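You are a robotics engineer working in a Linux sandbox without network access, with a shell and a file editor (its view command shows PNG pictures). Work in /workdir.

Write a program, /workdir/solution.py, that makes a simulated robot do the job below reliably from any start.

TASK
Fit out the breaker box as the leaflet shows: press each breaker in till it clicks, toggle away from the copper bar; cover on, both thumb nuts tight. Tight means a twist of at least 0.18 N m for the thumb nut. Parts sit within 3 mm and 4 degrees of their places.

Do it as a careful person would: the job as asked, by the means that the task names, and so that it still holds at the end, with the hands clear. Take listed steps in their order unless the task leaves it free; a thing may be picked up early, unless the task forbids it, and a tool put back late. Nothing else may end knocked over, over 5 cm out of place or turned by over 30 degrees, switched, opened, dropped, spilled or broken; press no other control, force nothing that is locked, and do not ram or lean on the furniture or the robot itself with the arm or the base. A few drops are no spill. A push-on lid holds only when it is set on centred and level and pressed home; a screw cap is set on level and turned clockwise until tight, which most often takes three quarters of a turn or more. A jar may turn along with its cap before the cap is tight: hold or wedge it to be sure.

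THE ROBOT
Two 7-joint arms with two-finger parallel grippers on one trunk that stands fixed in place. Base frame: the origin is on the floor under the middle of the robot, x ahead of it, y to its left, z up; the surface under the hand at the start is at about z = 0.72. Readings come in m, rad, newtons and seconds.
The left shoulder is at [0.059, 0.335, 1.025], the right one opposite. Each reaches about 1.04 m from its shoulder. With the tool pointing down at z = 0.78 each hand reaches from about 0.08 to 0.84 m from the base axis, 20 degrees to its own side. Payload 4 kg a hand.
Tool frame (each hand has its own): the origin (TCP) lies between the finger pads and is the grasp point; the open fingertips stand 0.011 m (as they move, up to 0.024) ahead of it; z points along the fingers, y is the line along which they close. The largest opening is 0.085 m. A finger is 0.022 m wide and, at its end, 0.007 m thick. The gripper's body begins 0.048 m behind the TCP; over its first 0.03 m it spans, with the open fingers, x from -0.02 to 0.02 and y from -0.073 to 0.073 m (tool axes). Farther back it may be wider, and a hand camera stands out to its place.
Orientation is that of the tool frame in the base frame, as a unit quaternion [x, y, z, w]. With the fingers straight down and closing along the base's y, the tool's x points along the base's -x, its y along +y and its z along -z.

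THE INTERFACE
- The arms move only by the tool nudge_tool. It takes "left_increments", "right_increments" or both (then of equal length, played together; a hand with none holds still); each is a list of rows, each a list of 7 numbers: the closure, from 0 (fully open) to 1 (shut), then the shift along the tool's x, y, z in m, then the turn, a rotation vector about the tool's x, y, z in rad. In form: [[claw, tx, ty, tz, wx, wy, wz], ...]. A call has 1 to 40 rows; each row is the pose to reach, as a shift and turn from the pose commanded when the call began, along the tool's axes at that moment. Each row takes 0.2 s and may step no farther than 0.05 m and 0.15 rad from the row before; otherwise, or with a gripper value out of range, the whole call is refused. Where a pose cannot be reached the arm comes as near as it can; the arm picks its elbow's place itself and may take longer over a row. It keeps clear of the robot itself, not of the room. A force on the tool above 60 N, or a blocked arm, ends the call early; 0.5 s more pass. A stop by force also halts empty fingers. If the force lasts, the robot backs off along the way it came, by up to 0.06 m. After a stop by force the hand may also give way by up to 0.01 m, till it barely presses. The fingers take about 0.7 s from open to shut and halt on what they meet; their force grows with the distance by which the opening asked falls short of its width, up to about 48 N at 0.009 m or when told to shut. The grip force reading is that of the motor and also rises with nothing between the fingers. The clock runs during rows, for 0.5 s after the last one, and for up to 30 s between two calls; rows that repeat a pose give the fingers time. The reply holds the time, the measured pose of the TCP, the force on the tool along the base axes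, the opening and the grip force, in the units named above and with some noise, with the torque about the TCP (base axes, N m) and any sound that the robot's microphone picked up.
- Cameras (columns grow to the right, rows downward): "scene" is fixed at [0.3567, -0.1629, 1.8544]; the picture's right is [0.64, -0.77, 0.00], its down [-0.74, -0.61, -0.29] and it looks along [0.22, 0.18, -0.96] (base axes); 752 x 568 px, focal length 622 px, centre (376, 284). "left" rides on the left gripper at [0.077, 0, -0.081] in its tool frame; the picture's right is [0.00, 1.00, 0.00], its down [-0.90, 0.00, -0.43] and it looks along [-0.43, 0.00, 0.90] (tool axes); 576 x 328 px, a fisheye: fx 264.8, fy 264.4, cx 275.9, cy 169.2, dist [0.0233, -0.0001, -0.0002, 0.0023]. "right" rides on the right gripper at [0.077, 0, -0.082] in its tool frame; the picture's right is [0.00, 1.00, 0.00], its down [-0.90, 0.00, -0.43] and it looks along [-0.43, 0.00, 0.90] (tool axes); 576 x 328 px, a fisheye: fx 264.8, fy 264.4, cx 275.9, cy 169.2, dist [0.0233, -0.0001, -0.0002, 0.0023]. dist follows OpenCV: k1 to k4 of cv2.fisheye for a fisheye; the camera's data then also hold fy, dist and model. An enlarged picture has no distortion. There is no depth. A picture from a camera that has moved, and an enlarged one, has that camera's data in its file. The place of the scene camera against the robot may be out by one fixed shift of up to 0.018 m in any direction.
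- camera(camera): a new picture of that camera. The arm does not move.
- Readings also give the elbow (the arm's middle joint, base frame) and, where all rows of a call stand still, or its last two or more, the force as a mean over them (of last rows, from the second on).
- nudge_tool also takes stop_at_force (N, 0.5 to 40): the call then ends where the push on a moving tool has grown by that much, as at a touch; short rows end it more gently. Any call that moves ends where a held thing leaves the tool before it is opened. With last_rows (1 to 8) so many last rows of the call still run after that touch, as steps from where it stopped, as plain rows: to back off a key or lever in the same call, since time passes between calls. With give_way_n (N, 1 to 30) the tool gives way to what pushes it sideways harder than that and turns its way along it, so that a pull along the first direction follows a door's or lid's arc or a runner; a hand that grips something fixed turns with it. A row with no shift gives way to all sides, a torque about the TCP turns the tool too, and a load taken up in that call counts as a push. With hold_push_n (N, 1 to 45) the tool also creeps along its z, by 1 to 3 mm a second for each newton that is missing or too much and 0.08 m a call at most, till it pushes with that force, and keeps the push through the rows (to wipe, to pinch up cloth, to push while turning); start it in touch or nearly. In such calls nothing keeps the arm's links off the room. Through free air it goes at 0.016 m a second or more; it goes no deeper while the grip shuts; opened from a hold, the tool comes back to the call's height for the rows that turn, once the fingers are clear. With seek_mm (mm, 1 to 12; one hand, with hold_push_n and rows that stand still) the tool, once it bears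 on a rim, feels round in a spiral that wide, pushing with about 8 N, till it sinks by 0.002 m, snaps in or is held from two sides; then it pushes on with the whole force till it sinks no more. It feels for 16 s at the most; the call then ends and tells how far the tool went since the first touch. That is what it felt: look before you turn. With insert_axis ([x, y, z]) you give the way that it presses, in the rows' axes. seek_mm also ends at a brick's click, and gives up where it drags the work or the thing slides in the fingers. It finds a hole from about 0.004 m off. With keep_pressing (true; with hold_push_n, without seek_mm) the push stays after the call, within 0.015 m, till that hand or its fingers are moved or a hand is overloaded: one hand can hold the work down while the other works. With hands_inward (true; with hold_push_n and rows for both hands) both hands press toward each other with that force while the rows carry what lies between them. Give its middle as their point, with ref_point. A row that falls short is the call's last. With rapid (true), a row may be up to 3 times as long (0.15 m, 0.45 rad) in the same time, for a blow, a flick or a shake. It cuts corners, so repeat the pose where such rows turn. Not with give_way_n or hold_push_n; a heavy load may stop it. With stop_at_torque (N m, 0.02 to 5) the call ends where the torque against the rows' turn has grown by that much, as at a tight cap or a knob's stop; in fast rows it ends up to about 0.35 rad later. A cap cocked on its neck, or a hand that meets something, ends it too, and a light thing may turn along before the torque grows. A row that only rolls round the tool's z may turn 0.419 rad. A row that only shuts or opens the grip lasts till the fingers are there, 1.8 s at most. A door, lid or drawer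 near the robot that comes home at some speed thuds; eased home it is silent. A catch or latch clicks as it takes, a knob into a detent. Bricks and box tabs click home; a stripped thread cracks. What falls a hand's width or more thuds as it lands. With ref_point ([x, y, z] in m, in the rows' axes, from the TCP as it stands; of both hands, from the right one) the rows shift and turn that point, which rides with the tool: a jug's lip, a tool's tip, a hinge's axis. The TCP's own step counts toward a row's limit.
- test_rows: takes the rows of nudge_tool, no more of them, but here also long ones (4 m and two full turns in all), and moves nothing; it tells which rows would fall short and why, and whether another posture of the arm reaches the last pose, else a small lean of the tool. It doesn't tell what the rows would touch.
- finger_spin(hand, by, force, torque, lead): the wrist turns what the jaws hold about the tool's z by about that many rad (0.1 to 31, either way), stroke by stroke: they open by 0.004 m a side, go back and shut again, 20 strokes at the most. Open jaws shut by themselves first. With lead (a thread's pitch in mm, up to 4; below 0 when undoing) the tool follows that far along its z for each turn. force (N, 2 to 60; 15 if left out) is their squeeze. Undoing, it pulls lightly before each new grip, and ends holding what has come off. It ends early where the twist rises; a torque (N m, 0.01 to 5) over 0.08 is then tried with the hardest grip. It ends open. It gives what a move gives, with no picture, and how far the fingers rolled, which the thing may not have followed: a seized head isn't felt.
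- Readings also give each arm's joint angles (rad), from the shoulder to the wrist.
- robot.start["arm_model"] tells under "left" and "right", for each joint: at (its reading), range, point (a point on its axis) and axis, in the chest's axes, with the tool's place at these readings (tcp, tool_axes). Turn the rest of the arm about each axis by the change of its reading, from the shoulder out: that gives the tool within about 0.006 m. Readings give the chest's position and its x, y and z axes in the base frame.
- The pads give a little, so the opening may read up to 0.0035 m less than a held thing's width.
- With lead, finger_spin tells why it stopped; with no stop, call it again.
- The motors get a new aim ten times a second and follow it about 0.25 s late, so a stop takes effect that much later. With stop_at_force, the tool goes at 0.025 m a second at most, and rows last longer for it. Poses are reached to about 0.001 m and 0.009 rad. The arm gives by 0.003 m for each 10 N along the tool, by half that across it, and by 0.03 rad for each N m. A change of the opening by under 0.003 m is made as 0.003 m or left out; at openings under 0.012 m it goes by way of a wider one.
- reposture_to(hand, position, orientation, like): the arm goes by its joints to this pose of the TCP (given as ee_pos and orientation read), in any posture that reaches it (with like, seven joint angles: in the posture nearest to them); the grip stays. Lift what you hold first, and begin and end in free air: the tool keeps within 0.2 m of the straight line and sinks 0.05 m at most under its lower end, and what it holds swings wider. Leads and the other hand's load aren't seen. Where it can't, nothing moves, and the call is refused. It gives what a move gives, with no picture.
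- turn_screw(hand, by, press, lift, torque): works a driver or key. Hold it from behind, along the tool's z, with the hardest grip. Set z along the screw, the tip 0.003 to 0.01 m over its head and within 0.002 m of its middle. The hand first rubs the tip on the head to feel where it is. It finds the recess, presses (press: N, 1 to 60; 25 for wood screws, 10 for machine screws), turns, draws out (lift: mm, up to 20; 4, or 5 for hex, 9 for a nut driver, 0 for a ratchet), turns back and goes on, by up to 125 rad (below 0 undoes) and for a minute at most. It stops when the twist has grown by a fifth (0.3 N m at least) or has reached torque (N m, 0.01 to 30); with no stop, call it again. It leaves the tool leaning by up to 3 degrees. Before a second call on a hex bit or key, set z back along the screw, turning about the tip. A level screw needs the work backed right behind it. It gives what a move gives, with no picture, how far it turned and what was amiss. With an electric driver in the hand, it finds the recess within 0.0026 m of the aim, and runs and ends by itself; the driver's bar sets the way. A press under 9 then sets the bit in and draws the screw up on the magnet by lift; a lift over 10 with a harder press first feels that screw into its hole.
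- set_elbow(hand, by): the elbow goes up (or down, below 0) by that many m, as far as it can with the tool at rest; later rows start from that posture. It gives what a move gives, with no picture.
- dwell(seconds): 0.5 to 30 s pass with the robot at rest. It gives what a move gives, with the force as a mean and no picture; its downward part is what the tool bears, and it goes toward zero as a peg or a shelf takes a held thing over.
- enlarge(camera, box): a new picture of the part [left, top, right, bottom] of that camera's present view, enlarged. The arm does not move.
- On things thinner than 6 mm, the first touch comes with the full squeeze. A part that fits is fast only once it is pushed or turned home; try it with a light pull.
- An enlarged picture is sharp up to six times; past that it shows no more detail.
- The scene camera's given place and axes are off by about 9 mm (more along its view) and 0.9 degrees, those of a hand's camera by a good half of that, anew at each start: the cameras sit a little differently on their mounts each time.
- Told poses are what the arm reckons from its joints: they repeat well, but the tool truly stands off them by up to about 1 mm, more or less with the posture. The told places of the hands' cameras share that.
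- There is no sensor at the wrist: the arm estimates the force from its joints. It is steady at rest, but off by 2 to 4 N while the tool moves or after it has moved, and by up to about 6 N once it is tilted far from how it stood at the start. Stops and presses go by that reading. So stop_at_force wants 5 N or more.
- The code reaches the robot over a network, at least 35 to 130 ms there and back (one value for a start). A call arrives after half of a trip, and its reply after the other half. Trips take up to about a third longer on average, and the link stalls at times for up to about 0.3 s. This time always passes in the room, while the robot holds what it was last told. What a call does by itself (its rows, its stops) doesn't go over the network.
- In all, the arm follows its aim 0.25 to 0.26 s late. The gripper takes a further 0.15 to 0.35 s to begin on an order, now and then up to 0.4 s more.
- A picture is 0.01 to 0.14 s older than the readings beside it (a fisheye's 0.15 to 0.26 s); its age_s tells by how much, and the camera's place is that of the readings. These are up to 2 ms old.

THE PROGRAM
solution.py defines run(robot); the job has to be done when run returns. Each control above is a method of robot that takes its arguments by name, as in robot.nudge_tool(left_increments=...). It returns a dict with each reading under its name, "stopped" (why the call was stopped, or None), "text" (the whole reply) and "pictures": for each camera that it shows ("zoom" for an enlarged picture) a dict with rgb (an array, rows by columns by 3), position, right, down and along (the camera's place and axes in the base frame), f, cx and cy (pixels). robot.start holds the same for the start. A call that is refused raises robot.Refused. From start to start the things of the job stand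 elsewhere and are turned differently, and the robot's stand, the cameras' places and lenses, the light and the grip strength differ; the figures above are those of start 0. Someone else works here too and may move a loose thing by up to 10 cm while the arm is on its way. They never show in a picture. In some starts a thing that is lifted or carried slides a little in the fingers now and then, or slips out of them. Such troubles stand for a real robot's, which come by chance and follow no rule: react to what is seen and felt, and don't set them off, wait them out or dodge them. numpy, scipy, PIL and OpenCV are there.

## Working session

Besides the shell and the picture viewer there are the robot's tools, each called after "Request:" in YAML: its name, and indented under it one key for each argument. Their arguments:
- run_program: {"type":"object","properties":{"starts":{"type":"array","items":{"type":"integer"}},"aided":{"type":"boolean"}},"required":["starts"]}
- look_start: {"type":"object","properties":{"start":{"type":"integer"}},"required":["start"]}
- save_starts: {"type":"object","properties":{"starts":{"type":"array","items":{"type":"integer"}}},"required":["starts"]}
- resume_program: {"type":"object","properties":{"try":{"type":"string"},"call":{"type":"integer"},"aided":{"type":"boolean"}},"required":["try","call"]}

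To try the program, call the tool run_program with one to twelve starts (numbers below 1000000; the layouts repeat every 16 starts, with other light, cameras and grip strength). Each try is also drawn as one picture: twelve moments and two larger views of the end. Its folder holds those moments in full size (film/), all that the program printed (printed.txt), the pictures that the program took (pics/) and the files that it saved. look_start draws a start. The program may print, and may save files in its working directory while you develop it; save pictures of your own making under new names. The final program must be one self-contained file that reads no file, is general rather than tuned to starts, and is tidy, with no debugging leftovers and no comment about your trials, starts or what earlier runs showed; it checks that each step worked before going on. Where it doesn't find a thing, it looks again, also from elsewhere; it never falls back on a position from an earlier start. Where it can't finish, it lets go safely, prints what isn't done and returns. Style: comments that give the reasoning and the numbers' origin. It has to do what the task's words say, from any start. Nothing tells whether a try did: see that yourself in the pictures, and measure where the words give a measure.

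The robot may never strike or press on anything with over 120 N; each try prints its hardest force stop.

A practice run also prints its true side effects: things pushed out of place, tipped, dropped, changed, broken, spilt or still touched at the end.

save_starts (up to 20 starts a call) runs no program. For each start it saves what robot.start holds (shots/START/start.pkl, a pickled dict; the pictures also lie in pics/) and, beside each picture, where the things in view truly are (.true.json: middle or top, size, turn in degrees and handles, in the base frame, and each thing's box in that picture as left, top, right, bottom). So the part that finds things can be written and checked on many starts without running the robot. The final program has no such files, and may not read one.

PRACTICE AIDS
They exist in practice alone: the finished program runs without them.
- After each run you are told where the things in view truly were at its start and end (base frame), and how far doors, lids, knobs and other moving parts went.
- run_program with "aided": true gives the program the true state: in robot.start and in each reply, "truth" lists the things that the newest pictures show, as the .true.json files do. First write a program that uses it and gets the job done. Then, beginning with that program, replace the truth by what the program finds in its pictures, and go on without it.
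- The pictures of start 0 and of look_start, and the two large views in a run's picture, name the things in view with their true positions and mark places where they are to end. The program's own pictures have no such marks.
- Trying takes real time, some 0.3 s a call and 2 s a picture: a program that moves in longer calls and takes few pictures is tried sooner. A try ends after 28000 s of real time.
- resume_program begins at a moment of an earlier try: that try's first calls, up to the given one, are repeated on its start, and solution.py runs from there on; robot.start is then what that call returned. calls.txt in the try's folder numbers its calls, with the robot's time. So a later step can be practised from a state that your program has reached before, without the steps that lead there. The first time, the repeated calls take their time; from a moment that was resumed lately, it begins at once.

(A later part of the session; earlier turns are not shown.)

```bash
cd /workdir; cat src/p5_bench.py
```

```text
# ---------------------------------------------------------------------------- the bench

# How far a thing may be off where it was last seen, and where it is taken to lie flat.
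SLIGHT = [3 * MM] * 3 + [4 * DEG] * 3
FLAT = [3 * MM, 3 * MM, 1 * MM, 0.05 * DEG, 0.05 * DEG, 3 * DEG]
SHOVED = [15 * MM, 15 * MM, 0.02 * MM, 0.01 * DEG, 0.01 * DEG, 10 * DEG]
FINE = (5, 4, 3, 2, 1.5, 1, 1)


class Bench:
    """What is known of the things on the table, and the moves and looks that keep it true."""

    def __init__(self, robot):
        readings = {key: value for key, value in robot.start.items() if key != "pictures"}
        self.hands = [Hand(robot, name, readings) for name in ("left", "right")]
        self.table = 0.72                  # as told, till the box has been measured
        self.box = self.board = None
        self.fixed, self.loose = [], []
        self.wanted = [*ROW, COVER_KIND, NUT_KIND, NUT_KIND]
        self.overlooked = 0                # how many parts the last full search did not find

    def things(self, but=None):
        return [thing for thing in self.fixed + self.loose if thing is not but]

    def screens(self, but=None):
        """The things that may hide another."""
        held = [hand.load for hand in self.hands if hand.load]
        return [thing for thing in self.things() + held if thing not in (but, self.board)]

    def terrain(self, but=None):
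        return Terrain(self.things(but), self.table)

    # ------------------------------------------------------------------ moving

    @staticmethod
    def berth(hand):
        """Where a hand waits, out of the other's way."""
        return shift(0.38, 0.47 * hand.side, 1.02) @ turn(z=hand.side * np.pi / 2) @ FINGERS_DOWN

    def travel(self, hand, target):
        for other in self.hands:
            if other is not hand and gap(other.tool, self.berth(other))[0] > 0.03:
                self.move(other, self.berth(other))
        self.move(hand, target)

    def move(self, hand, target):
        """Takes a hand over everything to a pose in free air."""
        for attempt in range(3):
            way = self.way(hand, target)
            if way is not None:
                if way[0, 2, 3] > hand.commanded[2, 3] + 8 * MM:
                    hand.play([way[0]])    # a call of its own, so that the corner isn't cut
                reply = hand.play([*way[1:], target], settle=1, stride=0.035 if hand.load else 0.045)
                self.mind_load(hand, reply)
                if not reply["stopped"] and not hand.is_at(target):
                    hand.commanded = hand.tool
                    hand.play([target], settle=1)
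                if hand.is_at(target):
                    return
            if attempt < 2:
                self.unwind(hand)
        raise Trouble(f"the {hand.name} hand does not get to {target[:3, 3].round(2)}")

    def way(self, hand, target):
        if hand.is_at(target, 15 * MM, 10 * DEG):
            return np.array([hand.commanded, target])
        terrain, points = self.terrain(), hand_points(round(hand.read("grip_width") / MM), OPEN / MM)
        if hand.load:
            points = np.vstack([points, apply(hand.hold, hand.load.shape.skin)])
        # Where the straight way leaves the arm's reach, it is bent toward the middle of that.
        for bend, way in product((0, 0.5, 1), list(ways_between(hand.commanded, target))):
            bent = way.copy()
            pull = bend * np.sin(np.linspace(0, np.pi, len(way)))[:, None]
            bent[:, :2, 3] += pull * ([0.48, 0.22 * hand.side] - way[:, :2, 3])
            bent = lifted(bent, terrain, points)
            if can_follow(hand, bent):
                return bent
        return None

    def unwind(self, hand):
        """Brings an arm back to an easy posture, high over the near side of the table."""
        high = shift(z=max(1.0 - hand.tool[2, 3], 0)) @ hand.tool
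        hand.commanded = hand.tool
        hand.play([high])
        high[:2, 3] = 0.45, 0.3 * hand.side
        hand.play([high])
        target = pose((0.45, 0.3 * hand.side, 1.05), self.berth(hand)[:3, :3])
        reply = hand.call("reposture_to", hand=hand.name, position=target[:3, 3].tolist(),
                          orientation=Rotation.from_matrix(target[:3, :3]).as_quat().tolist(),
                          like=hand.kinematics.solve([target])[0][0].tolist())
        hand.commanded = hand.tool
        self.mind_load(hand, reply)

    def mind_load(self, hand, reply):
        """Keeps the held thing's pose up to date, and notices when the fingers have lost their grip."""
        thing = hand.load
        if thing:
            thing.pose = hand.tool @ hand.hold
            if ("left the tool" in (reply["stopped"] or "")
                    or hand.read("grip_width") < (hand.grasp.width - 6) * MM):
                if hand.set_opening(0) < 2 * MM:
                    hand.load = None
                raise Trouble(f"the {thing.kind.name} slipped in the {hand.name} hand", thing.middle)

    # ------------------------------------------------------------------ looking

    def look_at(self, point, distance, radius=1.0, hands=None, earlier=(), slant=0.0):
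        """Takes a picture of a point from a pose that is easy to get to.

        The line of sight slants from the upright by about the given angle, and differs
        from those of the earlier views. The point lies 10 degrees over the camera's axis,
        well clear of the fingers.
        """
        sight, terrain, options = np.array([0, -np.sin(10 * DEG), np.cos(10 * DEG)]), self.terrain(), []
        for hand in hands or [hand for hand in self.hands if not hand.load]:
            ahead = apply(hand.lens, distance * sight)
            tools = np.array([shift(*point) @ turn(z=yaw) @ FINGERS_DOWN @ turn(roll * DEG, pitch * DEG) @ shift(*-ahead)
                              for yaw in np.arange(12) * 30 * DEG
                              for roll, pitch in product((-25, -12, 0, 12, 25), (-15, 0, 15))])
            lines = (tools @ hand.lens)[:, :3, :3] @ sight
            costs = hand.kinematics.solve(tools)[1] + 4 * np.abs(np.arccos(-lines[:, 2].clip(-1, 1)) - slant)
            costs += [2 * length + 0.4 * angle for length, angle in (gap(hand.commanded, tool) for tool in tools)]
            for view in earlier:
                costs += 6 * ramp(lines @ unit(point - view.camera[:3, 3]), np.cos(35 * DEG), 1)
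            costs[terrain.headroom(tools, hand_points(OPEN / MM))[-1] < 15 * MM] = np.inf
            options.append((costs.min(), hand, tools[costs.argmin()]))
        cost, hand, tool = min(options, key=lambda option: option[0])
        if not np.isfinite(cost):
            return []
        hand.opening = OPEN
        self.travel(hand, tool)
        return [hand.look(point, radius)]

    def find_box(self):
        """Finds the box, and sets both cameras right by it."""
        for hand in self.hands:
            if hand.read("grip_width") < OPEN - 1 * MM:
                hand.set_opening(OPEN)
            views, trials = [hand.look()], []
            for x, y in product((-6 * MM, 0, 6 * MM), repeat=2):
                hand.mount = shift(x, y)
                trials.append((calibrate(hand, views, None, (6, 6, 4, 2, 1, 1), [1] * 6)[1], hand.mount))
            hand.mount = max(trials, key=lambda trial: trial[0])[1]
        views = [hand.first_view for hand in self.hands]
        for y in (None, 0.0, 0.25, -0.25, 0.45, -0.45):
            if y is not None:
                views = self.look_at(np.array([0.58, y, self.table]), 0.36)
            found = find(BOX_KIND, views, (0.6, 0), (0.3, 0.6), [self.table + 12 * MM]) if views else []
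            if found and found[0][0] > 0.5:
                break
        else:
            raise Trouble("the box is nowhere to be seen")
        self.box = found[0][1]
        self.fixed = [self.box]
        self.box.pose[2, 3] = np.mean([self.tune_camera(hand) for hand in self.hands[::-1]])
        self.table = self.box.pose[2, 3] - 12 * MM

    def tune_camera(self, hand):
        """Looks at the box with the hand turned three ways, for the camera's mount and colour cast.

        Gives the height of the box's base.
        """
        for _ in range(3):
            views = []
            for yaw in hand.side * np.array([0, 80, 150]) * DEG:
                # Drawn toward the hand's own side, the nearest of these poses that it reaches.
                centre = turn(z=yaw)[:3, 0] * -0.02 + self.box.middle * [1, 1, 0] + [0, 0, self.table + 0.24]
                tools = [shift(*centre + back * np.array([-1, 0.6 * hand.side, 0])) @ turn(z=yaw) @ FINGERS_DOWN
                         for back in np.arange(0, 0.16, 0.02)]
                reached = np.flatnonzero(np.isfinite(hand.kinematics.solve(tools)[1]))
                if len(reached):
                    self.travel(hand, tools[reached[0]])
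                    views.append(hand.look())
            mount = hand.mount
            found = find(BOX_KIND, views[-1:], self.box.middle, (0.14, 0.14), [self.box.pose[2, 3]])
            start = levelled(found[0][1].pose if found else self.box.pose)
            place, support = calibrate(hand, views, start, (6, 5, 3, 2, 1.5, 1.5, 1.5),
                                       [0.01, 0.01, 0.01, 1e-5, 1e-5, 0.05])
            self.box.pose = place
            if min(fit(BOX, place, [view], FLAT, (1.5,))[1] for view in views) > 0.6:
                break
            hand.mount = mount             # the views disagree: the box may have been moved between them
        else:
            raise Trouble(f"the {hand.name} camera's pictures of the box don't agree")
        # The box's tabs are a neutral grey.
        tabs = apply(place, lattice((-142, -120, 120, 142), (-9, 9), (BOX_TOP,)))
        grey = np.median(np.vstack([view.sample(view.rgb, view.project(tabs))[view.shows(tabs)]
                                    for view in views]), axis=0)
        hand.balance = np.float32(grey.mean() / grey)
        return place[2, 3]

    def sweep(self, again=0):
        """Pictures of the whole board and the table round it; with again, from other sides."""
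        frame, views = (self.board or self.box).pose, []
        for along in np.arange(0.45, -0.5, -0.13) * (1 if self.hands[1].tool[1, 3] > -0.3 else -1):
            for across in ((0.03,), (-0.12, 0.14), (0.14, -0.12))[min(again, 2)]:
                point = apply(frame, (along, across, 0))
                hand = self.hands[int(point[1] < 0)]
                views += self.look_at(point, 0.33 - 0.03 * again, hands=[hand], slant=15 * DEG * (again > 1))
        return views

    def find_fixtures(self, views):
        """The board and the leaflet, looked for first where they are in the kit."""
        for shape, offset in ((BOARD, (40, 45, -12)), (LEAFLET, (40, 210, -12))):
            best, guess = (0, None), self.box.pose @ shift(*np.array(offset) * MM)
            for x, y in sorted(product(np.arange(-4, 5) * 0.03, repeat=2), key=np.linalg.norm):
                place, support = fit(shape, guess @ shift(x, y), views, [0.02, 0.02, 1e-4, 1e-4, 1e-4, 0.03],
                                     (18, 10, 5, 3, 2), self.screens())
                best = max(best, (support, place), key=lambda pair: pair[0])
                if support > 0.4:
                    break
            self.fixed.append(Thing(None, best[1], shape))
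            self.board = self.board or self.fixed[-1]

    def missing(self, kind):
        held = [hand.load for hand in self.hands if hand.load]
        return self.wanted.count(kind) - sum(thing.kind is kind for thing in self.loose + held)

    def take_stock(self, near=None):
        """Makes sure that every part is known: looks round a point, then over all the table."""
        if near is not None:
            views = self.look_at(np.r_[near[:2], self.table], 0.33)
            views += self.look_at(np.r_[near[:2], self.table], 0.3, earlier=views, slant=20 * DEG)
            self.update(views)
        for again in range(3):
            if sum(map(self.missing, set(self.wanted))) <= self.overlooked:
                return
            views = self.sweep(again)
            if self.board is None:
                self.find_fixtures(views)
            self.update(views)
        self.overlooked = sum(map(self.missing, set(self.wanted)))

    def update(self, views):
        """Checks the known things against the views, and looks in them for those missing."""
        if not views:
            return
        self.check_box(views)
        for thing in list(self.loose):
            if self.in_sight(thing, views) and not self.confirm(thing, views):
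                self.loose.remove(thing)
        eyes = np.array([view.camera[:2, 3] for view in views])
        centre, extent = (eyes.min(axis=0) + eyes.max(axis=0)) / 2, np.ptp(eyes, axis=0) / 2 + 0.3
        for kind in dict.fromkeys(self.wanted):
            if self.missing(kind):
                levels = [self.table + (20 if kind is COVER_KIND else 7) * MM]
                for _, thing in find(kind, views, centre, extent, levels, self.screens(), self.missing(kind)):
                    self.loose.append(thing)
                    self.confirm(thing, views)

    def in_sight(self, thing, views):
        corners = apply(thing.pose, thing.shape.corners)
        return any(view.shows(corners, self.screens(thing)).mean() > 0.7 for view in views)

    def confirm(self, thing, views):
        """Fits a thing anew, if it is still about where it was."""
        kind, others = thing.kind, self.screens(thing)
        views = best_views(views, thing.middle, others)
        value, place = merit(kind, thing.pose, views, SLIGHT, FINE, others)
        # A nut looks much the same either way up, so it is always held against the other ways.
        if value < 0.8 or kind is NUT_KIND:
            low = apply(thing.pose, thing.shape.corners)[:, 2].min()
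            rivals = find(kind, views, thing.middle, [thing.shape.radius + 20 * MM] * 2, [low], others)
            for rival_value, rival in ([merit(kind, thing.pose, views, ROUGH, (9, 6, 4, 2.5, 1.5, 1), others)]
                                       + [merit(kind, rival.pose, views, SLIGHT, FINE, others) for _, rival in rivals]):
                if rival_value > value + 0.04:
                    value, place = rival_value, rival
        if value < SURE:
            return False
        # One view tells little of height and tilt. So what may lie flat on the table or on
        # the board is taken to do so, unless that fits worse.
        for rest in kind.rests:
            level = turn(*swing(place[:3, :3] @ rest[2, :3], (0, 0, 1)))
            if gap(level, np.eye(4))[1] < 8 * DEG:
                flat = moved(place, to_vector(level), thing.shape.middle)
                low = apply(flat, thing.shape.corners)[:, 2].min()
                floor = min((self.table, self.table + 12 * MM), key=lambda z: abs(z - low))
                flat = shift(z=(floor - low) * (abs(floor - low) < 4.5 * MM)) @ flat
                flat_value, flat = merit(kind, flat, views, FLAT, (3, 2, 1.5, 1), others)
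                place = flat if flat_value > value - 0.04 else place
        thing.pose = place
        return True

    def check_box(self, views):
        """Fits the box anew where the views show enough of it, and tells whether they do."""
        box, others = self.box, self.screens(self.box)
        views = sorted(views, key=lambda view: -len(view.visible_edges(box.shape, box.pose, others)))[:3]
        if not views or len(views[0].visible_edges(box.shape, box.pose, others)) < 60:
            return False
        for x, y in sorted(product(np.arange(-7, 8) * 0.015, repeat=2), key=np.linalg.norm):
            reaches = (12, 8, 5, 3, 2, 1.5) if x or y else (4, 3, 2, 1.5, 1)
            place, support = fit(box.shape, box.pose @ shift(x, y), views, SHOVED, reaches, others)
            if support > (0.7 if x or y else 0.55):
                break
        else:
            return False
        # The rim's two edges lie 2.7 mm apart, and a fit may take the one for the other.
        for x, y in ((2.7, 0), (-2.7, 0), (0, 2.7), (0, -2.7)):
            other = fit(box.shape, place @ shift(x * MM, y * MM), views, SHOVED, (1.5, 1, 1), others)
            place, support = max((place, support), other, key=lambda pair: pair[1])
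        box.pose = levelled(place)
        return True
```

```bash
cd /workdir; cat src/p6_job.py
```

```text
# ---------------------------------------------------------------------------- handling

class Handler(Bench):
    """Picks things up, turns them round by way of the table, and sets them down."""

    def __init__(self, robot):
        super().__init__(robot)
        self.failed = {}                   # grasps that went wrong, by thing

    def free_spots(self, kind):
        """Spots on the bare table in front of the board, the nearest to the robot's middle first."""
        terrain = self.terrain()
        along, across = kind.shape.radius + 10 * MM, min(kind.shape.radius + 10 * MM, 85 * MM)
        around = block(np.linspace(-along, along, 25), np.linspace(-across, across, 15), (0,))
        frames = [self.board.pose @ shift(x, -0.255) for x in np.arange(-7, 8) * 0.06]
        return sorted((frame[:3, 3] for frame in frames
                       if terrain.heights[terrain.cells(apply(frame, around))].max() < self.table + 1 * MM),
                      key=lambda spot: abs(spot[1]))[:6:2]

    def resting_places(self, kind):
        """Poses at those spots: upright, or on a side from which it can be stood up."""
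        rests = [kind.rests[0], kind.rests[2]] if kind is NUT_KIND else kind.rests[:3]
        yaws = heading(self.board.pose) + np.arange(0, 360, 180 if kind is COVER_KIND else 45) * DEG
        return np.array([shift(spot[0], spot[1], self.table) @ turn(z=yaw)
                         @ shift(*-apply(rest, kind.shape.middle)[:2]) @ rest
                         for spot, rest, yaw in product(self.free_spots(kind), rests, yaws)]).reshape(-1, 4, 4)

    def fetch(self, kind, seat, lift):
        """Gets a part into a hand, held as it goes in, and that high over its seat in the box."""
        for _ in range(12):
            goal = self.box.pose @ seat
            plan = Plan(self.hands, self.terrain(), kind, goal, self.resting_places(kind))
            hand = self.pick_best(plan, kind)
            for _ in range(4):
                if hand is None or not self.held_right(hand, goal):
                    break
                self.travel(hand, shift(z=lift) @ goal @ inverse(hand.hold))
                self.aim(hand)
                before, goal = goal, self.box.pose @ seat
                if self.held_right(hand, goal) and gap(before, goal)[0] < 8 * MM:
                    return hand
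            if hand:
                self.set_aside(hand, plan.places[1:], plan.value[1:])
        raise Trouble(f"the {kind.name} would not be held the right way")

    def pick_best(self, plan, kind):
        """Picks up the part of a kind that is easiest to get to the plan's goal. Gives the hand."""
        options = []
        for thing in self.loose:
            if thing.kind is kind:
                self.straighten(thing)
                costs = plan.costs(self.terrain(thing), thing.pose[None])[:, :, 0] + plan.onward
                for hand, grasp in self.failed.get(thing, []):
                    costs[self.hands.index(hand), plan.grasps.index(grasp)] += 3
                h, g = np.unravel_index(costs.argmin(), costs.shape)
                options.append((costs.min(), self.hands[h], thing, plan.grasps[g]))
        if not options:
            self.overlooked = 0
            raise Trouble(f"no {kind.name} is to be seen")
        cost, hand, thing, grasp = min(options, key=lambda option: option[0])
        if not np.isfinite(cost):
            return self.make_room(thing)
        return hand if self.pick(hand, thing, grasp) else None

    def straighten(self, thing):
        """Of the poses that look alike, takes the one that the grasps are made for."""
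        if thing.kind is COVER_KIND and thing.pose[:3, 0] @ self.box.pose[:3, 0] < 0:
            thing.pose = thing.pose @ turn(z=np.pi)
        if thing.kind is NUT_KIND and abs(thing.pose[2, 2]) < 0.99:
            thing.pose = thing.pose @ turn(z=np.arctan2(thing.pose[2, 1], thing.pose[2, 0]))

    def make_room(self, blocked):
        """Sets aside the nearest neighbour that can be taken."""
        for thing in sorted(self.loose, key=lambda thing: np.linalg.norm(thing.middle - blocked.middle)):
            if thing is not blocked and np.linalg.norm(thing.middle - blocked.middle) < thing.shape.radius + 0.1:
                places = self.resting_places(thing.kind)
                plan = Plan(self.hands, self.terrain(), thing.kind, self.box.pose, places)
                costs = (plan.costs(self.terrain(thing), thing.pose[None])[:, :, 0]
                         + plan.costs(self.terrain(), places).min(axis=2, initial=np.inf))
                if np.isfinite(costs.min()):
                    h, g = np.unravel_index(costs.argmin(), costs.shape)
                    if self.pick(self.hands[h], thing, plan.grasps[g]):
                        self.set_aside(self.hands[h], places, 0)
                    return
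        raise Trouble(f"no hand gets at the {blocked.kind.name}", blocked.middle)

    def pick(self, hand, thing, grasp):
        """Takes a thing, unless a last look shows that it isn't where the plan had it."""
        planned, hand.opening = thing.pose, OPEN
        self.travel(hand, HOVER @ planned @ grasp.tool @ ENTRY)
        view = hand.look(thing.middle, thing.shape.radius + 25 * MM)
        if not self.confirm(thing, [view]):
            self.loose.remove(thing)
            self.take_stock(thing.middle)
            return False
        if thing.kind is NUT_KIND:         # any turn about its axis looks the same
            thing.pose = thing.pose @ turn(z=heading(inverse(thing.pose) @ planned))
        if np.any(np.greater(gap(planned, thing.pose), (5 * MM, 6 * DEG))):
            return False
        tool = thing.pose @ grasp.tool
        hand.commanded, hand.opening = view.tool, grasp.opening * MM
        hand.play([shift(z=30 * MM) @ tool @ ENTRY], settle=3)
        hand.play([tool @ ENTRY, tool], settle=1, stop_at_force=8)
        self.failed.setdefault(thing, []).append((hand, grasp))
        if not hand.is_at(tool):
            hand.play([tool @ ENTRY])
            raise Trouble(f"the fingers met something on their way to the {thing.kind.name}", thing.middle)
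        width = hand.set_opening(0)
        if abs(width - grasp.width * MM) > 4 * MM:
            hand.set_opening(grasp.opening * MM)
            hand.play([tool @ ENTRY])
            raise Trouble(f"the grip on the {thing.kind.name} is {width / MM:.0f} mm wide", thing.middle)
        del self.failed[thing]
        self.loose.remove(thing)
        hand.load, hand.hold, hand.grasp = thing, inverse(grasp.tool), grasp
        self.lift(hand, 35 * MM)
        self.check_hold(hand)
        return True

    def lift(self, hand, height):
        """Goes straight up. What turns out to be caught is let go rather than torn at."""
        target = shift(z=height) @ hand.commanded
        self.mind_load(hand, hand.play([target], settle=1, stop_at_force=20))
        if hand.load and hand.tool[2, 3] < target[2, 3] - 8 * MM:
            thing = hand.load
            self.let_go(hand)
            raise Trouble(f"the {thing.kind.name} is caught on something", thing.middle)

    def check_hold(self, hand, view=None):
        """Measures how the held thing sits in the fingers; it may have slid or swung between the pads.

        Tells whether the picture showed that.
        """
        thing = hand.load
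        view = view or hand.look(apply(hand.tool @ hand.hold, thing.shape.middle), thing.shape.radius + 20 * MM)
        leeway = [4 * MM, 0.3 * MM, 4 * MM, (3 if thing.kind is COVER_KIND else 0.4) * DEG, 8 * DEG, 0.4 * DEG]
        pads, best, hold = shift(z=fingertip(hand.grasp.width * MM) - 8 * MM), SURE, None
        for slide in sorted(product((0, -11, 11, -24, 24, -42, 42), (0, -6, 6, -12, 12), (0, 6, -6, 12)),
                            key=np.linalg.norm):
            angle, x, z = slide
            guess = view.tool @ pads @ shift(x * MM, 0, z * MM) @ turn(y=angle * DEG) @ inverse(pads) @ hand.hold
            place, support = fit(thing.shape, guess, [view], leeway, (4, 3, 2, 1, 0.7, 0.7),
                                 self.screens(thing), view.tool[:3, :3])
            support -= 0.003 * np.linalg.norm(slide)           # the longer a slide, the rarer
            if support > best:
                best, hold = support, inverse(view.tool) @ place
            if best > (0.8 if any(slide) else 0.7):
                break
        if hold is not None:
            hand.hold, thing.pose = hold, view.tool @ hold
        return hold is not None

    def held_right(self, hand, goal):
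        """Whether the hand holds its load as it has to go in, and reaches the goal with it."""
        slide = to_vector(hand.hold @ hand.grasp.tool)
        sideways, lean = (12 * MM, 10 * DEG) if hand.load.kind is COVER_KIND else (2 * MM, 4 * DEG)
        tool = goal @ inverse(hand.hold)
        return (hand.grasp.final and abs(slide[0]) < sideways and slide[2] < 4 * MM and abs(slide[4]) < lean
                and np.isfinite(hand.kinematics.solve([tool, HOVER @ tool])[1]).all())

    def set_aside(self, hand, places, values):
        """Sets the held thing down at the best of the places, and lets go."""
        thing, terrain, grasp = hand.load, self.terrain(), hand.grasp
        for _ in range(4):
            hold = hand.hold
            costs = values + grasp_costs([hand], terrain, places @ inverse(hold), hand_points(grasp.width, grasp.opening))[0]
            if not np.isfinite(costs.min(initial=np.inf)):
                return self.put_down(hand)
            place = places[costs.argmin()]
            self.travel(hand, shift(z=25 * MM) @ place @ inverse(hold))
            self.check_hold(hand)
            if gap(hold, hand.hold)[1] < 3 * DEG:
                break
        hand.commanded = hand.tool
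        height = self.lower(hand, shift(z=-1.5 * MM) @ place)
        self.let_go(hand)
        thing.pose = place
        self.loose.append(thing)
        if height > 10 * MM:
            raise Trouble(f"the {thing.kind.name} touched down too early", thing.middle)

    def put_down(self, hand):
        """Lowers whatever the fingers hold onto the table just as it hangs, and looks how it has come to lie."""
        thing, tilt = hand.load, pose(rotation=hand.tool[:3, :3])
        tools = [shift(spot[0], spot[1], self.table + 0.13) @ turn(z=yaw * DEG) @ tilt
                 for yaw in (0, 45, -45, 90, -90, 135, -135, 180) for spot in self.free_spots(thing.kind)]
        reached = [tool for tool in tools if np.isfinite(hand.kinematics.solve([tool, shift(z=-0.1) @ tool])[1]).all()]
        if reached:
            self.travel(hand, reached[0])
        room = self.terrain().headroom([hand.commanded], hand_points(hand.grasp.width, hand.grasp.opening))[0, 0]
        hand.play([shift(z=2 * MM - room) @ hand.commanded], settle=1, stop_at_force=6)
        where = hand.tool[:3, 3]
        self.let_go(hand)
        self.take_stock(where)

    def let_go(self, hand):
        hand.set_opening(hand.grasp.opening * MM)
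        hand.load, hand.commanded = None, hand.tool
        entry = hand.commanded @ ENTRY
        hand.play([entry, entry, HOVER @ entry], stride=0.02)

    def free_hands(self):
        """Takes both hands up from the work, and sets down what they hold."""
        for hand in self.hands:
            hand.commanded = hand.tool
            if hand.load and abs(hand.read("grip_width") / MM - hand.grasp.width) > 5:
                hand.grasp = Grasp((0, 0, 0), (0, 0, -1), (0, 1, 0), round(hand.read("grip_width") / MM), 0.0)
            if hand.tool[2, 3] < self.table + 0.19:
                self.lift(hand, self.table + 0.2 - hand.tool[2, 3])
            if hand.load and self.check_hold(hand):
                self.set_aside(hand, self.resting_places(hand.load.kind), 0)
            elif hand.load:
                self.put_down(hand)

    def aim(self, hand):
        """Measures the held part and the box in one picture, so that the arm's own errors drop out."""
        view = hand.look()
        hand.commanded = view.tool
        if not self.check_hold(hand, view):
            raise Trouble(f"the {hand.load.kind.name} does not sit in the fingers as it should")
        if not self.check_box([view]):
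            raise Trouble("the box is not where it was", self.box.middle)

    def lower(self, hand, place, force=6):
        """Moves the held part to a pose till it touches, and tells how high over that it ended."""
        self.mind_load(hand, hand.play([place @ inverse(hand.hold)], settle=1, stop_at_force=force))
        return hand.load.pose[2, 3] - place[2, 3]


# ---------------------------------------------------------------------------- the job

class Job(Handler):
    """The steps of the leaflet."""

    def __init__(self, robot):
        super().__init__(robot)
        self.widths = []                   # of the breakers that are in

    def prepare(self):
        self.find_box()
        self.take_stock()

    def insist(self, step):
        """Does a step; after trouble it frees the hands, looks again and starts over."""
        trouble = None
        for _ in range(10):
            try:
                if trouble and self.board:
                    self.free_hands()
                    self.take_stock(trouble.where)
                return step()
            except Trouble as latest:
                print(f"Trouble: {latest}.")
                trouble = latest
        raise trouble

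    def next_step(self):
        kind = self.wanted[0]
        {COVER_KIND: self.put_cover_on, NUT_KIND: self.screw_nut_on}.get(kind, self.fit_breaker)(kind)
        self.wanted.pop(0)

    def check_seat(self, hand, thing, seat):
        """Looks at a part that was just let go. One that is seen off its seat counts as loose again."""
        view, others = hand.look(), self.screens()
        self.check_box([view])
        thing.pose = self.box.pose @ seat
        place, support = fit(thing.shape, thing.pose, [view], SLIGHT, FINE, others)
        off = np.linalg.norm(apply(place, thing.shape.middle) - thing.middle), gap(thing.pose, place)[1]
        if support < SURE or np.any(np.greater(off, (5 * MM, 5 * DEG))):
            print(f"the {thing.kind.name} does not sit in its place", thing.middle)

    def fit_breaker(self, kind):
        seat = shift(*slot_seat(sum(self.widths), kind.slots) * MM)
        hand = self.fetch(kind, seat, 85 * MM)
        hand.clicked = False
        # It comes down 2.5 mm clear of its neighbour, to just over the 5.5 mm high dividers.
        clear = shift(2.5 * MM * bool(self.widths))
        if self.lower(hand, self.box.pose @ seat @ clear @ shift(z=16 * MM), 8) > 3 * MM:
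            raise Trouble(f"the {kind.name} met something over its slot", self.box.middle)
        for aside in (0, 1.2, -1.2):
            self.aim(hand)
            goal = self.box.pose @ seat @ shift(aside * MM)
            if not self.held_right(hand, goal):
                raise Trouble(f"the {kind.name} has slid in the fingers")
            self.lower(hand, shift(z=10 * MM) @ goal, 10)
            if self.lower(hand, shift(z=-1 * MM) @ goal) < 5 * MM:
                break
            self.lower(hand, shift(z=16 * MM) @ goal @ clear, 20)
        else:
            raise Trouble(f"the {kind.name} does not go down into its slot", self.box.middle)
        for push in (14, 22, 30, 38, 45):
            if not hand.clicked:
                hand.play([hand.commanded], settle=7, hold_push_n=push)
        if not hand.clicked:               # the arm gives 3 mm for 10 N, so this makes it 53 N
            hand.play([shift(z=-2.5 * MM) @ hand.commanded], settle=3)
        hand.play([hand.commanded], settle=9, hold_push_n=2)
        if not hand.clicked:
            raise Trouble(f"the {kind.name} did not click in", self.box.middle)
        self.let_go(hand)
        self.widths.append(kind.slots)
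        self.box.shape = box_shape(self.widths)

    def put_cover_on(self, kind):
        seat = shift(z=BOX_TOP * MM)
        self.check_box(self.look_at(self.box.middle, 0.28))
        hand = self.fetch(kind, seat, 32 * MM)
        for x, y in ((0, 0), (0, 1.2), (0, -1.2), (1.2, 0), (-1.2, 0)):
            goal = self.box.pose @ seat @ shift(x * MM, y * MM)
            self.lower(hand, shift(z=16 * MM) @ goal, 10)
            if self.lower(hand, shift(z=-1.5 * MM) @ goal) < 3.5 * MM:
                break
        else:
            raise Trouble("the cover does not go down over the studs", self.box.middle)
        cover = hand.load
        self.let_go(hand)
        self.check_seat(hand, cover, seat)
        self.fixed.append(cover)

    def screw_nut_on(self, kind):
        side = 1 if self.wanted.count(kind) == 1 else -1
        seat = shift(side * STUD_X * MM, 0, STUD_TOP * MM)
        hand = self.fetch(kind, seat, 25 * MM)
        goal = self.box.pose @ seat
        self.lower(hand, shift(z=6 * MM) @ goal, 10)
        self.lower(hand, shift(z=-5 * MM) @ goal)
        for _ in range(8):
            reply = hand.call("finger_spin", hand=hand.name, by=31, lead=1.0, torque=0.35)
            if reply["stopped"]:
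                break
        hand.commanded, hand.opening = hand.tool, hand.read("grip_width")
        nut = hand.load
        self.let_go(hand)
        self.check_seat(hand, nut, shift(side * STUD_X * MM, 0, (BOX_TOP + PLATE) * MM))
        self.fixed.append(nut)


def run(robot):
    job = Job(robot)
    try:
        job.insist(job.prepare)
        while job.wanted:
            job.insist(job.next_step)
    except Trouble as trouble:
        print("Not done:", trouble, [kind.name for kind in job.wanted])
    for hand in job.hands:
        job.move(hand, job.berth(hand))
```

```bash
cd /workdir; cat src/p2_vision.py src/p2b_find.py
```

```text
# ---------------------------------------------------------------------------- seeing

def told_camera(picture):
    axes = np.array([picture["right"], picture["down"], picture["along"]]).T
    return pose(picture["position"], Rotation.from_matrix(axes).as_matrix())


class View:
    """A hand camera's picture, with the way from points to its pixels and back."""

    # Brightness, red against blue, green against both. Colour counts for more than
    # brightness, as a shadow's edge has none.
    CHANNELS = np.float32([[1 / 3, 1 / 3, 1 / 3], [0.9, 0, -0.9], [-0.5, 1, -0.5]])

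    def __init__(self, picture, hand):
        self.hand, self.told = hand, told_camera(picture)
        self.tool = self.told @ inverse(hand.lens)
        self.focal = np.array([picture["f"], picture.get("fy", picture["f"])])
        self.centre = np.array([picture["cx"], picture["cy"]]) - 0.5
        self.distortion = picture.get("dist")
        self.rgb = cv2.GaussianBlur(np.float32(picture["rgb"]), (0, 0), 0.7)
        self.size = np.array(self.rgb.shape[1::-1])
        self.gripper = gripper_shape(round(hand.read("grip_width") / MM))
        self.tints = {}

    @cached_property
    def unblocked(self):
        """The pixels that show the room, and neither the hand nor the picture's rim."""
        grid = np.stack(np.meshgrid(*(np.linspace(0, n - 1, n // 4) for n in self.size)), axis=-1)
        free = self.shows(self.camera[:3, 3] + 0.3 * self.rays(grid.reshape(-1, 2)))
        free = np.uint8(free.reshape(grid.shape[:2]))
        return cv2.resize(free, self.size, interpolation=cv2.INTER_NEAREST) > 0

    @property
    def camera(self):
        return self.told @ self.hand.mount

    def bend(self, angle):
        return angle * np.polyval(np.r_[self.distortion[::-1], 1], angle ** 2)

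    def pixels(self, local):
        """Pixels of points in the camera's frame."""
        across, depth = local[..., :2], local[..., 2:]
        if self.distortion is None:
            return across / np.maximum(depth, 1e-4) * self.focal + self.centre
        angle = np.arctan2(np.linalg.norm(across, axis=-1, keepdims=True), depth)
        return unit(across) * self.bend(angle) * self.focal + self.centre

    def project(self, points):
        return self.pixels(apply(inverse(self.camera), points))

    def rays(self, pixels):
        across = (np.asarray(pixels) - self.centre) / self.focal
        radius = np.linalg.norm(across, axis=-1, keepdims=True)
        if self.distortion is None:
            angle = np.arctan(radius)
        else:
            table = np.linspace(0, 1.5, 200)
            angle = np.interp(radius, self.bend(table), table)
        return np.concatenate([unit(across) * np.sin(angle), np.cos(angle)], -1) @ self.camera[:3, :3].T

    def ground(self, pixels, height):
        """Where the pixels' rays come down to a height."""
        eye, rays = self.camera[:3, 3], self.rays(pixels)
        return eye + rays * (height - eye[2]) / np.minimum(rays[..., 2:], -0.05)

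    def framed(self, points):
        """Whether the points lie in the picture; the fisheye's ends 60 degrees off its axis."""
        local = apply(inverse(self.camera), points)
        pixels = self.pixels(local)
        return (np.all((pixels > 3) & (pixels < self.size - 4), axis=-1)
                & (unit(local)[..., 2] > 0.52))

    def shows(self, points, others=()):
        """Whether the points lie in the picture and behind neither the hand nor a thing."""
        eye, seen = self.camera[:3, 3], self.framed(points)
        for shape, place, margin in [(self.gripper, self.tool, 1.0 * MM),
                                     *((thing.shape, thing.pose, 0.0) for thing in others)]:
            back = inverse(place)
            seen[seen] = ~shape.hides(apply(back, eye), apply(back, points[seen]), margin)
        return seen

    def sample(self, image, pixels):
        flat = np.float32(pixels).reshape(len(pixels), -1, 2)
        values = cv2.remap(image, flat, None, cv2.INTER_LINEAR, borderMode=cv2.BORDER_REPLICATE)
        return values.reshape(pixels.shape[:-1] + image.shape[2:])

    def visible_edges(self, shape, place, others):
        """The indices of the shape's edge samples that this view should show."""
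        eye = apply(inverse(place), self.camera[:3, 3])
        sight = unit(eye - shape.points)
        first, second = (np.sum(normal * sight, axis=1) for normal in shape.normals)
        sharp = np.sum(shape.normals[0] * shape.normals[1], axis=1) < 0.6
        # A crease shows if a face beside it does, a round surface only at its outline.
        shown = (first * second <= 0) | (sharp & (np.minimum(first, second) > 0.15))
        shown &= np.abs(np.sum(shape.tangents * sight, axis=1)) < 0.95
        index = np.flatnonzero(shown)
        index = index[~shape.hides(eye, shape.points[index])]
        points = apply(place, shape.points[index])
        return index[self.framed(points) if others is None else self.shows(points, others)]

    def match(self, shape, place, index, reach):
        """Looks across each edge sample, as far as reach, for the picture's own edge.

        Gives the samples in the camera's frame, the direction looked in, the distance
        found along it, that distance's standard error, how clear the edge is (0 to 1),
        and how surely it should show: one with the thing itself behind it often doesn't.
        """
        relative = inverse(self.camera) @ place
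        local = apply(relative, shape.points[index])
        tangents = shape.tangents[index] @ relative[:3, :3].T
        across = unit(np.cross(tangents, local))
        pixels = self.pixels(local)
        along = unit(self.pixels(local + 1e-4 * tangents) - pixels)
        normal = along[:, ::-1] * [1, -1]
        scale = np.sum((self.pixels(local + 1e-4 * across) - pixels) * normal, axis=1) / 1e-4
        normal, scale = normal * np.sign(scale)[:, None], np.abs(scale)
        span = np.maximum(reach * scale, 2.0)
        stride = np.maximum(span / 14, 0.75)[:, None]
        offsets = np.arange(-16, 17) * stride
        grid = (pixels[:, None, None] + offsets[:, :, None, None] * normal[:, None, None]
                + np.array([-1.5, 0, 1.5])[:, None] * along[:, None, None])
        profile = self.sample(self.rgb, grid).mean(axis=2) @ self.CHANNELS.T
        change = profile[:, 2:] - profile[:, :-2]
        strength = np.linalg.norm(change, axis=2)
        middle, left, right = strength[:, 1:-1], strength[:, :-2], strength[:, 2:]
        # Contrast is taken against the local brightness, so black on dark grey counts too.
        contrast = middle / (profile[:, 2:-2, 0] + 40)
        clear = np.clip((contrast - 0.025) / 0.1, 0, None) ** 0.5
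        nearness = np.exp(-0.7 * (offsets[:, 2:-2] / span[:, None]) ** 2)
        merit = clear * nearness * ((middle >= left) & (middle > right)
                                    & (np.abs(offsets[:, 2:-2]) <= span[:, None]))
        best = np.arange(len(index)), merit.argmax(axis=1)
        fraction = 0.5 * (right - left)[best] / np.maximum((2 * middle - left - right)[best], 1e-3)
        found = offsets[:, 2:-2][best] + np.clip(fraction, -0.5, 0.5) * stride[:, 0]
        # Half a pixel, and 0.3 mm for the model and for the arm's own reckoning.
        error = np.hypot(0.5 / scale, 0.3 * MM)
        eye = apply(inverse(place), self.camera[:3, 3])
        inner = shape.hides(eye, 2 * shape.points[index] - eye)
        return (local, across, found / scale, error, np.minimum(clear[best], 1) * (merit[best] > 0),
                np.where(inner, 0.3, 1.0))


def robust_step(table, reach, stiffness, total):
    """One round of least squares, which lets go of edges that don't go with the rest.

    Each row of the table holds an edge sample's derivatives, then what match found.
    Gives the step, and the share of the samples that bear it out.
    """
    jacobian, (distance, error, clear, due) = table[:, :-4], table[:, -4:].T
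    step = np.zeros(len(total))
    for softness in (0.9, 0.45, 0.3, 0.3):
        excess = (distance - jacobian @ step) / np.maximum(1.5 * error, softness * reach)
        # Samples along one edge share their errors, so each counts for a fifth.
        weighted = jacobian.T * clear / (5 * error ** 2 * (1 + excess ** 2) ** 2)
        step = np.linalg.solve(weighted @ jacobian + stiffness, weighted @ distance - stiffness @ total)
    return step, np.average(clear * (np.abs(distance - jacobian @ step) < 2 * error), weights=due)


def moved(place, step, pivot):
    """A pose shifted, and turned about a point of its own, along the base's axes."""
    centre = shift(*apply(place, pivot))
    return centre @ from_vector(step) @ inverse(centre) @ place


def fit(shape, place, views, leeway, reaches, others=(), axes=np.eye(3)):
    """Moves a shape till its edges lie on those in the views.

    leeway: how far (one sigma) it may lie off the given place, along and about the
    axes. reaches: how far to look for the edges, round by round, in mm.
    Gives the pose and the share of the visible edges that the pictures bear out.
    """
    frame = np.kron(np.eye(2), axes)
    stiffness, total, support = frame @ np.diag(1 / np.square(leeway)) @ frame.T, np.zeros(6), 0.0
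    for reach in np.array(reaches) * MM:
        shown = [(view, view.visible_edges(shape, place, others)) for view in views]
        shown = [(view, index) for view, index in shown if len(index) >= 8]
        if not shown:
            return place, 0.0
        parts = []
        for view, index in shown:
            local, across, *rest = view.match(shape, place, index, reach)
            lever = apply(view.camera, local) - apply(place, shape.middle)
            across = across @ view.camera[:3, :3].T
            parts.append(np.column_stack([across, np.cross(lever, across), *rest]))
        step, support = robust_step(np.vstack(parts), reach, stiffness, total)
        place, total = moved(place, step, shape.middle), total + step
    return place, support


def calibrate(hand, views, box, reaches, leeway):
    """Fits how the camera sits on its mount, and with it the box's pose.

    The pads fix the camera's place. The box, level and seen from several sides, fixes
    its turn. The mount is off by some 5 mm and 0.5 degrees.
    """
    stiffness = np.diag(1 / np.square(np.r_[[6 * MM] * 3, [0.6 * DEG] * 3, leeway]))
    total = np.zeros(6)
    for reach in np.array(reaches) * MM:
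        parts = []
        for view, on_box in product(views, (False, True) if box is not None else (False,)):
            shape, place = (BOX, box) if on_box else (PADS, view.tool)
            index = view.visible_edges(shape, place, () if on_box else None)
            if len(index) >= 8:
                local, across, *rest = view.match(shape, place, index, reach)
                way = across @ view.camera[:3, :3].T * on_box
                lever = apply(view.camera, local) - apply(place, shape.middle)
                parts.append(np.column_stack([-across, -np.cross(local, across),
                                              way, np.cross(lever, way), *rest]))
        if not parts:
            return box, 0.0
        table = np.vstack(parts)
        step, support = robust_step(table, reach, stiffness, np.r_[to_vector(hand.mount), total])
        hand.mount, total = hand.mount @ from_vector(step[:6]), total + step[6:]
        if box is not None:
            box = moved(box, step[6:], BOX.middle)
    return box, support


# ---------------------------------------------------------------------------- finding things

def ramp(value, low, high):
    return np.clip((value - low) / (high - low), 0, 1)


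def tint(name, rgb):
    """How well white-balanced pixels go with a colour, from 0 to 1.

    The bounds lie midway between what the pictures show of it and of the things around it.
    """
    r, g, b = np.moveaxis(rgb, -1, 0)
    wood = ramp((r - b) / (r + b + 20), 0.06, 0.12)
    return {"wood": lambda: wood,
            "grey": lambda: 1 - wood,
            "black": lambda: np.maximum((1 - wood) * ramp(g, 165, 125), ramp(g, 75, 55)),
            "dark": lambda: (1 - wood) * ramp(g, 110, 70),
            "white": lambda: (1 - wood) * ramp(g, 65, 100),
            "blue": lambda: ramp((b - r) / (b + 20), 0.17, 0.3),
            "green": lambda: ramp((g - np.maximum(r, b)) / (g + 20), 0.06, 0.14),
            "red": lambda: ramp((r - g - 1.5 * np.abs(g - b)) / (r + 20), 0.12, 0.25),
            "copper": lambda: ramp((r - g) / (r + 20), 0.22, 0.32),
            "brass": lambda: ramp((2 * g - r - b) / (r + 20), 0.09, 0.16) * (r > 0.95 * g)}[name]()


def lattice(x, y, z):
    return block(x, y, z) * MM


class Kind:
    """What the things of one sort look like and how they may lie.

    paints: (colour, points that show it, weight); the first one is looked for first.
    rests: the ways it may lie, as turns. yaws, grain: how many headings to guess, and how far
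    apart. tries: how many of the guesses at one spot to fit.
    """

    def __init__(self, name, shape, paints, rests, yaws, grain, tries=12):
        self.name, self.shape, self.paints = name, shape, paints
        self.yaws, self.grain, self.tries = yaws, grain, tries
        self.rests = [shift(z=-apply(rest, shape.corners)[:, 2].min()) @ rest for rest in rests]


ON_SIDES = [turn(y=np.pi / 2), turn(y=-np.pi / 2)]
ON_ENDS = [turn(x=np.pi / 2), turn(x=-np.pi / 2)]


def breaker_kind(name, slots, body, toggle):
    sides = np.array([-1, 1]) * (slots * PITCH / 2 - 4)
    inside = np.vstack([lattice(sides, (-33, -11, 11, 33), (13, 29, 46)),
                        lattice(sides, (-32, -8, 16), (4,)), lattice(sides, (-16, 14), (58,))])
    paints = [(toggle, lattice(sides - np.sign(sides) * 3.5, (-12, -8), (72,)), 1), (body, inside, 3)]
    kind = Kind(name, breaker_shape(slots, body == "white"), paints, [np.eye(4), *ON_SIDES, *ON_ENDS], 24, 4 * MM)
    kind.slots = slots
    return kind


DOUBLE = breaker_kind("double breaker", 2, "black", "green")
GROUND_FAULT = breaker_kind("ground-fault breaker", 1, "white", "red")
SINGLE = breaker_kind("single breaker", 1, "black", "blue")
# From left to right, as the leaflet shows.
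ROW = [DOUBLE, GROUND_FAULT, SINGLE, SINGLE, GROUND_FAULT, SINGLE, SINGLE]

NUT_KIND = Kind("thumb nut", NUT, [("brass", circle(9, 11.5, count=8)[1:] * MM, 1)],
                [turn(y=angle * DEG) for angle in (0, 55, 90, 180)], 12, 4 * MM, tries=26)
COVER_KIND = Kind("cover", COVER, [
    ("dark", lattice((-22, 0, 22), (HANDLE_Y,), (20,)), 1),
    ("dark", lattice((-22, 0, 22), (-HANDLE_Y,), (20,)), 1),
    ("white", lattice((-145, -105, -65, 65, 105, 145), (-75, -30, 30, 75), (PLATE,)), 3),
    ("wood", lattice((-80, -40, 0, 40, 80), (0,), (PLATE,)), 1)], [np.eye(4)], 72, 8 * MM)
BOX_KIND = Kind("box", BOX, [
    ("copper", lattice(np.arange(-96, 97, 24), (29.5,), (20,)), 2),
    ("dark", lattice(np.arange(-96, 97, 48), (-25, 5), (SEAT,)), 1),
    ("grey", lattice((-143, -70, 0, 70, 143), (-73, 73), (BOX_TOP,)), 1)], [np.eye(4)], 72, 8 * MM)


class Thing:
    def __init__(self, kind, place, shape=None):
        self.kind, self.pose = kind, place
        self.shape = shape or kind.shape

    @property
    def middle(self):
        return apply(self.pose, self.shape.middle)


def colour_at(views, colour, points, others=()):
    """The colour's match at the points in each view, and whether that view shows them."""
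    flat = points.reshape(-1, 3)
    values, seen = np.zeros((2, len(views), len(flat)), np.float32)
    for k, view in enumerate(views):
        if colour not in view.tints:
            view.tints[colour] = tint(colour, view.rgb * view.hand.balance)
        column, row = np.clip(np.rint(view.project(flat)).astype(int), 0, view.size - 1).T
        seen[k] = view.unblocked[row, column] & (view.shows(flat, others) if others else True)
        values[k] = view.tints[colour][row, column] * seen[k]
    shape = (len(views), *points.shape[:-1])
    return values.reshape(shape), seen.reshape(shape)


def likeness(kind, places, views, others=()):
    """How well the colours in the views go with a thing at each of the poses, from 0 to 1."""
    total = 0
    for colour, points, weight in kind.paints:
        world = points @ places[:, :3, :3].transpose(0, 2, 1) + places[:, None, :3, 3]
        values, seen = colour_at(views, colour, world, others)
        total += weight * values.sum(axis=(0, 2)) / np.maximum(seen.sum(axis=(0, 2)), len(points) / 2)
    return total / sum(weight for *_, weight in kind.paints)


def guesses(kind, views, centre, extent, levels, others):
    """Poses within the extent of the centre that the colours allow, the likeliest first."""
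    colour, points, _ = kind.paints[0]
    axes = [np.arange(c - e, c + e, kind.grain) for c, e in zip(centre, extent)]
    found, scores = [np.empty((0, 4, 4))], [[]]
    for rest, level in product(kind.rests, levels):
        # The mark is the first paint's uppermost part, which the thing itself is least apt to hide.
        marks = apply(rest, points)
        mark = marks[marks[:, 2] > marks[:, 2].max() - 5 * MM].mean(axis=0)
        grid = np.stack(np.meshgrid(*axes, [level + mark[2]]), axis=-1).reshape(-1, 3)
        grid = grid[colour_at(views, colour, grid)[0].max(axis=0) > 0.5]
        values, seen = colour_at(views, colour, grid, others)
        # Even so, it may show in no more than a quarter of the views.
        grid = grid[values.sum(axis=0) > 0.24 * np.maximum(seen.sum(axis=0), 1)]
        if len(grid) == 0:
            continue
        round_from_above = kind.shape is NUT and abs(rest[2, 2]) > 0.99
        for yaw in np.linspace(0, 2 * np.pi, 1 if round_from_above else kind.yaws, endpoint=False):
            places = np.tile(turn(z=yaw) @ shift(*-mark) @ rest, (len(grid), 1, 1))
            places[:, :3, 3] += grid
            found.append(places)
            scores.append(likeness(kind, places, views))
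    scores = np.concatenate(scores)
    order = np.argsort(-scores)
    return np.vstack(found)[order[scores[order] > 0.55]]


# How far a guess may be off. What lies over the board's edge leans by up to 20 degrees.
ROUGH = [8 * MM] * 3 + [15 * DEG] * 3
ROUGH_LEVEL = [15 * MM, 15 * MM, 6 * MM, 0.1 * DEG, 0.1 * DEG, 10 * DEG]
SURE = 0.6                                 # true fits rate 0.7 to 1, false ones under 0.5


def merit(kind, place, views, leeway, reaches, others):
    """Fits a pose, and rates it by its edges.

    The colours only have to go along, as a thing hides up to a third of its own paints.
    """
    place, support = fit(kind.shape, place, views, leeway, reaches, others)
    return support * ramp(likeness(kind, place[None], views, others)[0], 0.2, 0.65), place


def best_views(views, point, others):
    """The three nearest views that show a point."""
    return sorted((view for view in views if view.shows(point[None], others)[0]),
                  key=lambda view: np.linalg.norm(view.camera[:3, 3] - point))[:3] or views[-1:]


def find(kind, views, centre, extent, levels, others=(), most=1):
    """The things of a kind that the views show near the centre, as (merit, thing)."""
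    places = guesses(kind, views, centre[:2], extent, levels, others)
    leeway = ROUGH_LEVEL if kind is BOX_KIND else ROUGH
    mark, results = kind.paints[0][1].mean(axis=0), []
    for _ in range(most + 5):
        if len(places) == 0:
            break
        # Take the guesses round the best one's mark, and of those each way of lying once.
        marks = places[:, :3, :3] @ mark + places[:, :3, 3]
        near = np.linalg.norm((marks - marks[0])[:, :2], axis=1) < 16 * MM
        group, places, tries = places[near], places[~near], []
        while len(group) and len(tries) < kind.tries:
            tries.append(group[0])
            group = group[np.sum(group[:, :3, :3] * group[0, :3, :3], axis=(1, 2)) < 1 + 2 * np.cos(20 * DEG)]
        useful = best_views(views, apply(tries[0], kind.shape.middle), others)
        rated = [merit(kind, place, useful, leeway, (9, 6, 4, 2.5), others) for place in tries]
        rated = [merit(kind, place, useful, leeway, (4, 3, 2, 1.5, 1.5), others)
                 for _, place in sorted(rated, key=lambda pair: -pair[0])[:4]]
        value, place = max(rated, key=lambda pair: pair[0])
        results.append((value, Thing(kind, place)))
    kept = []
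    for value, thing in sorted(results, key=lambda pair: -pair[0]):
        rivals = [*others, *(other for _, other in kept)]
        if value > SURE and not any(overlap(thing, other) for other in rivals):
            kept.append((value, thing))
    return kept[:most]


def overlap(a, b):
    """Whether two things would take up the same room."""
    inner = a.shape.middle + 0.6 * (a.shape.skin - a.shape.middle)
    return np.mean(b.shape.depths(apply(inverse(b.pose) @ a.pose, inner)).min(axis=1) < 0) > 0.05
```

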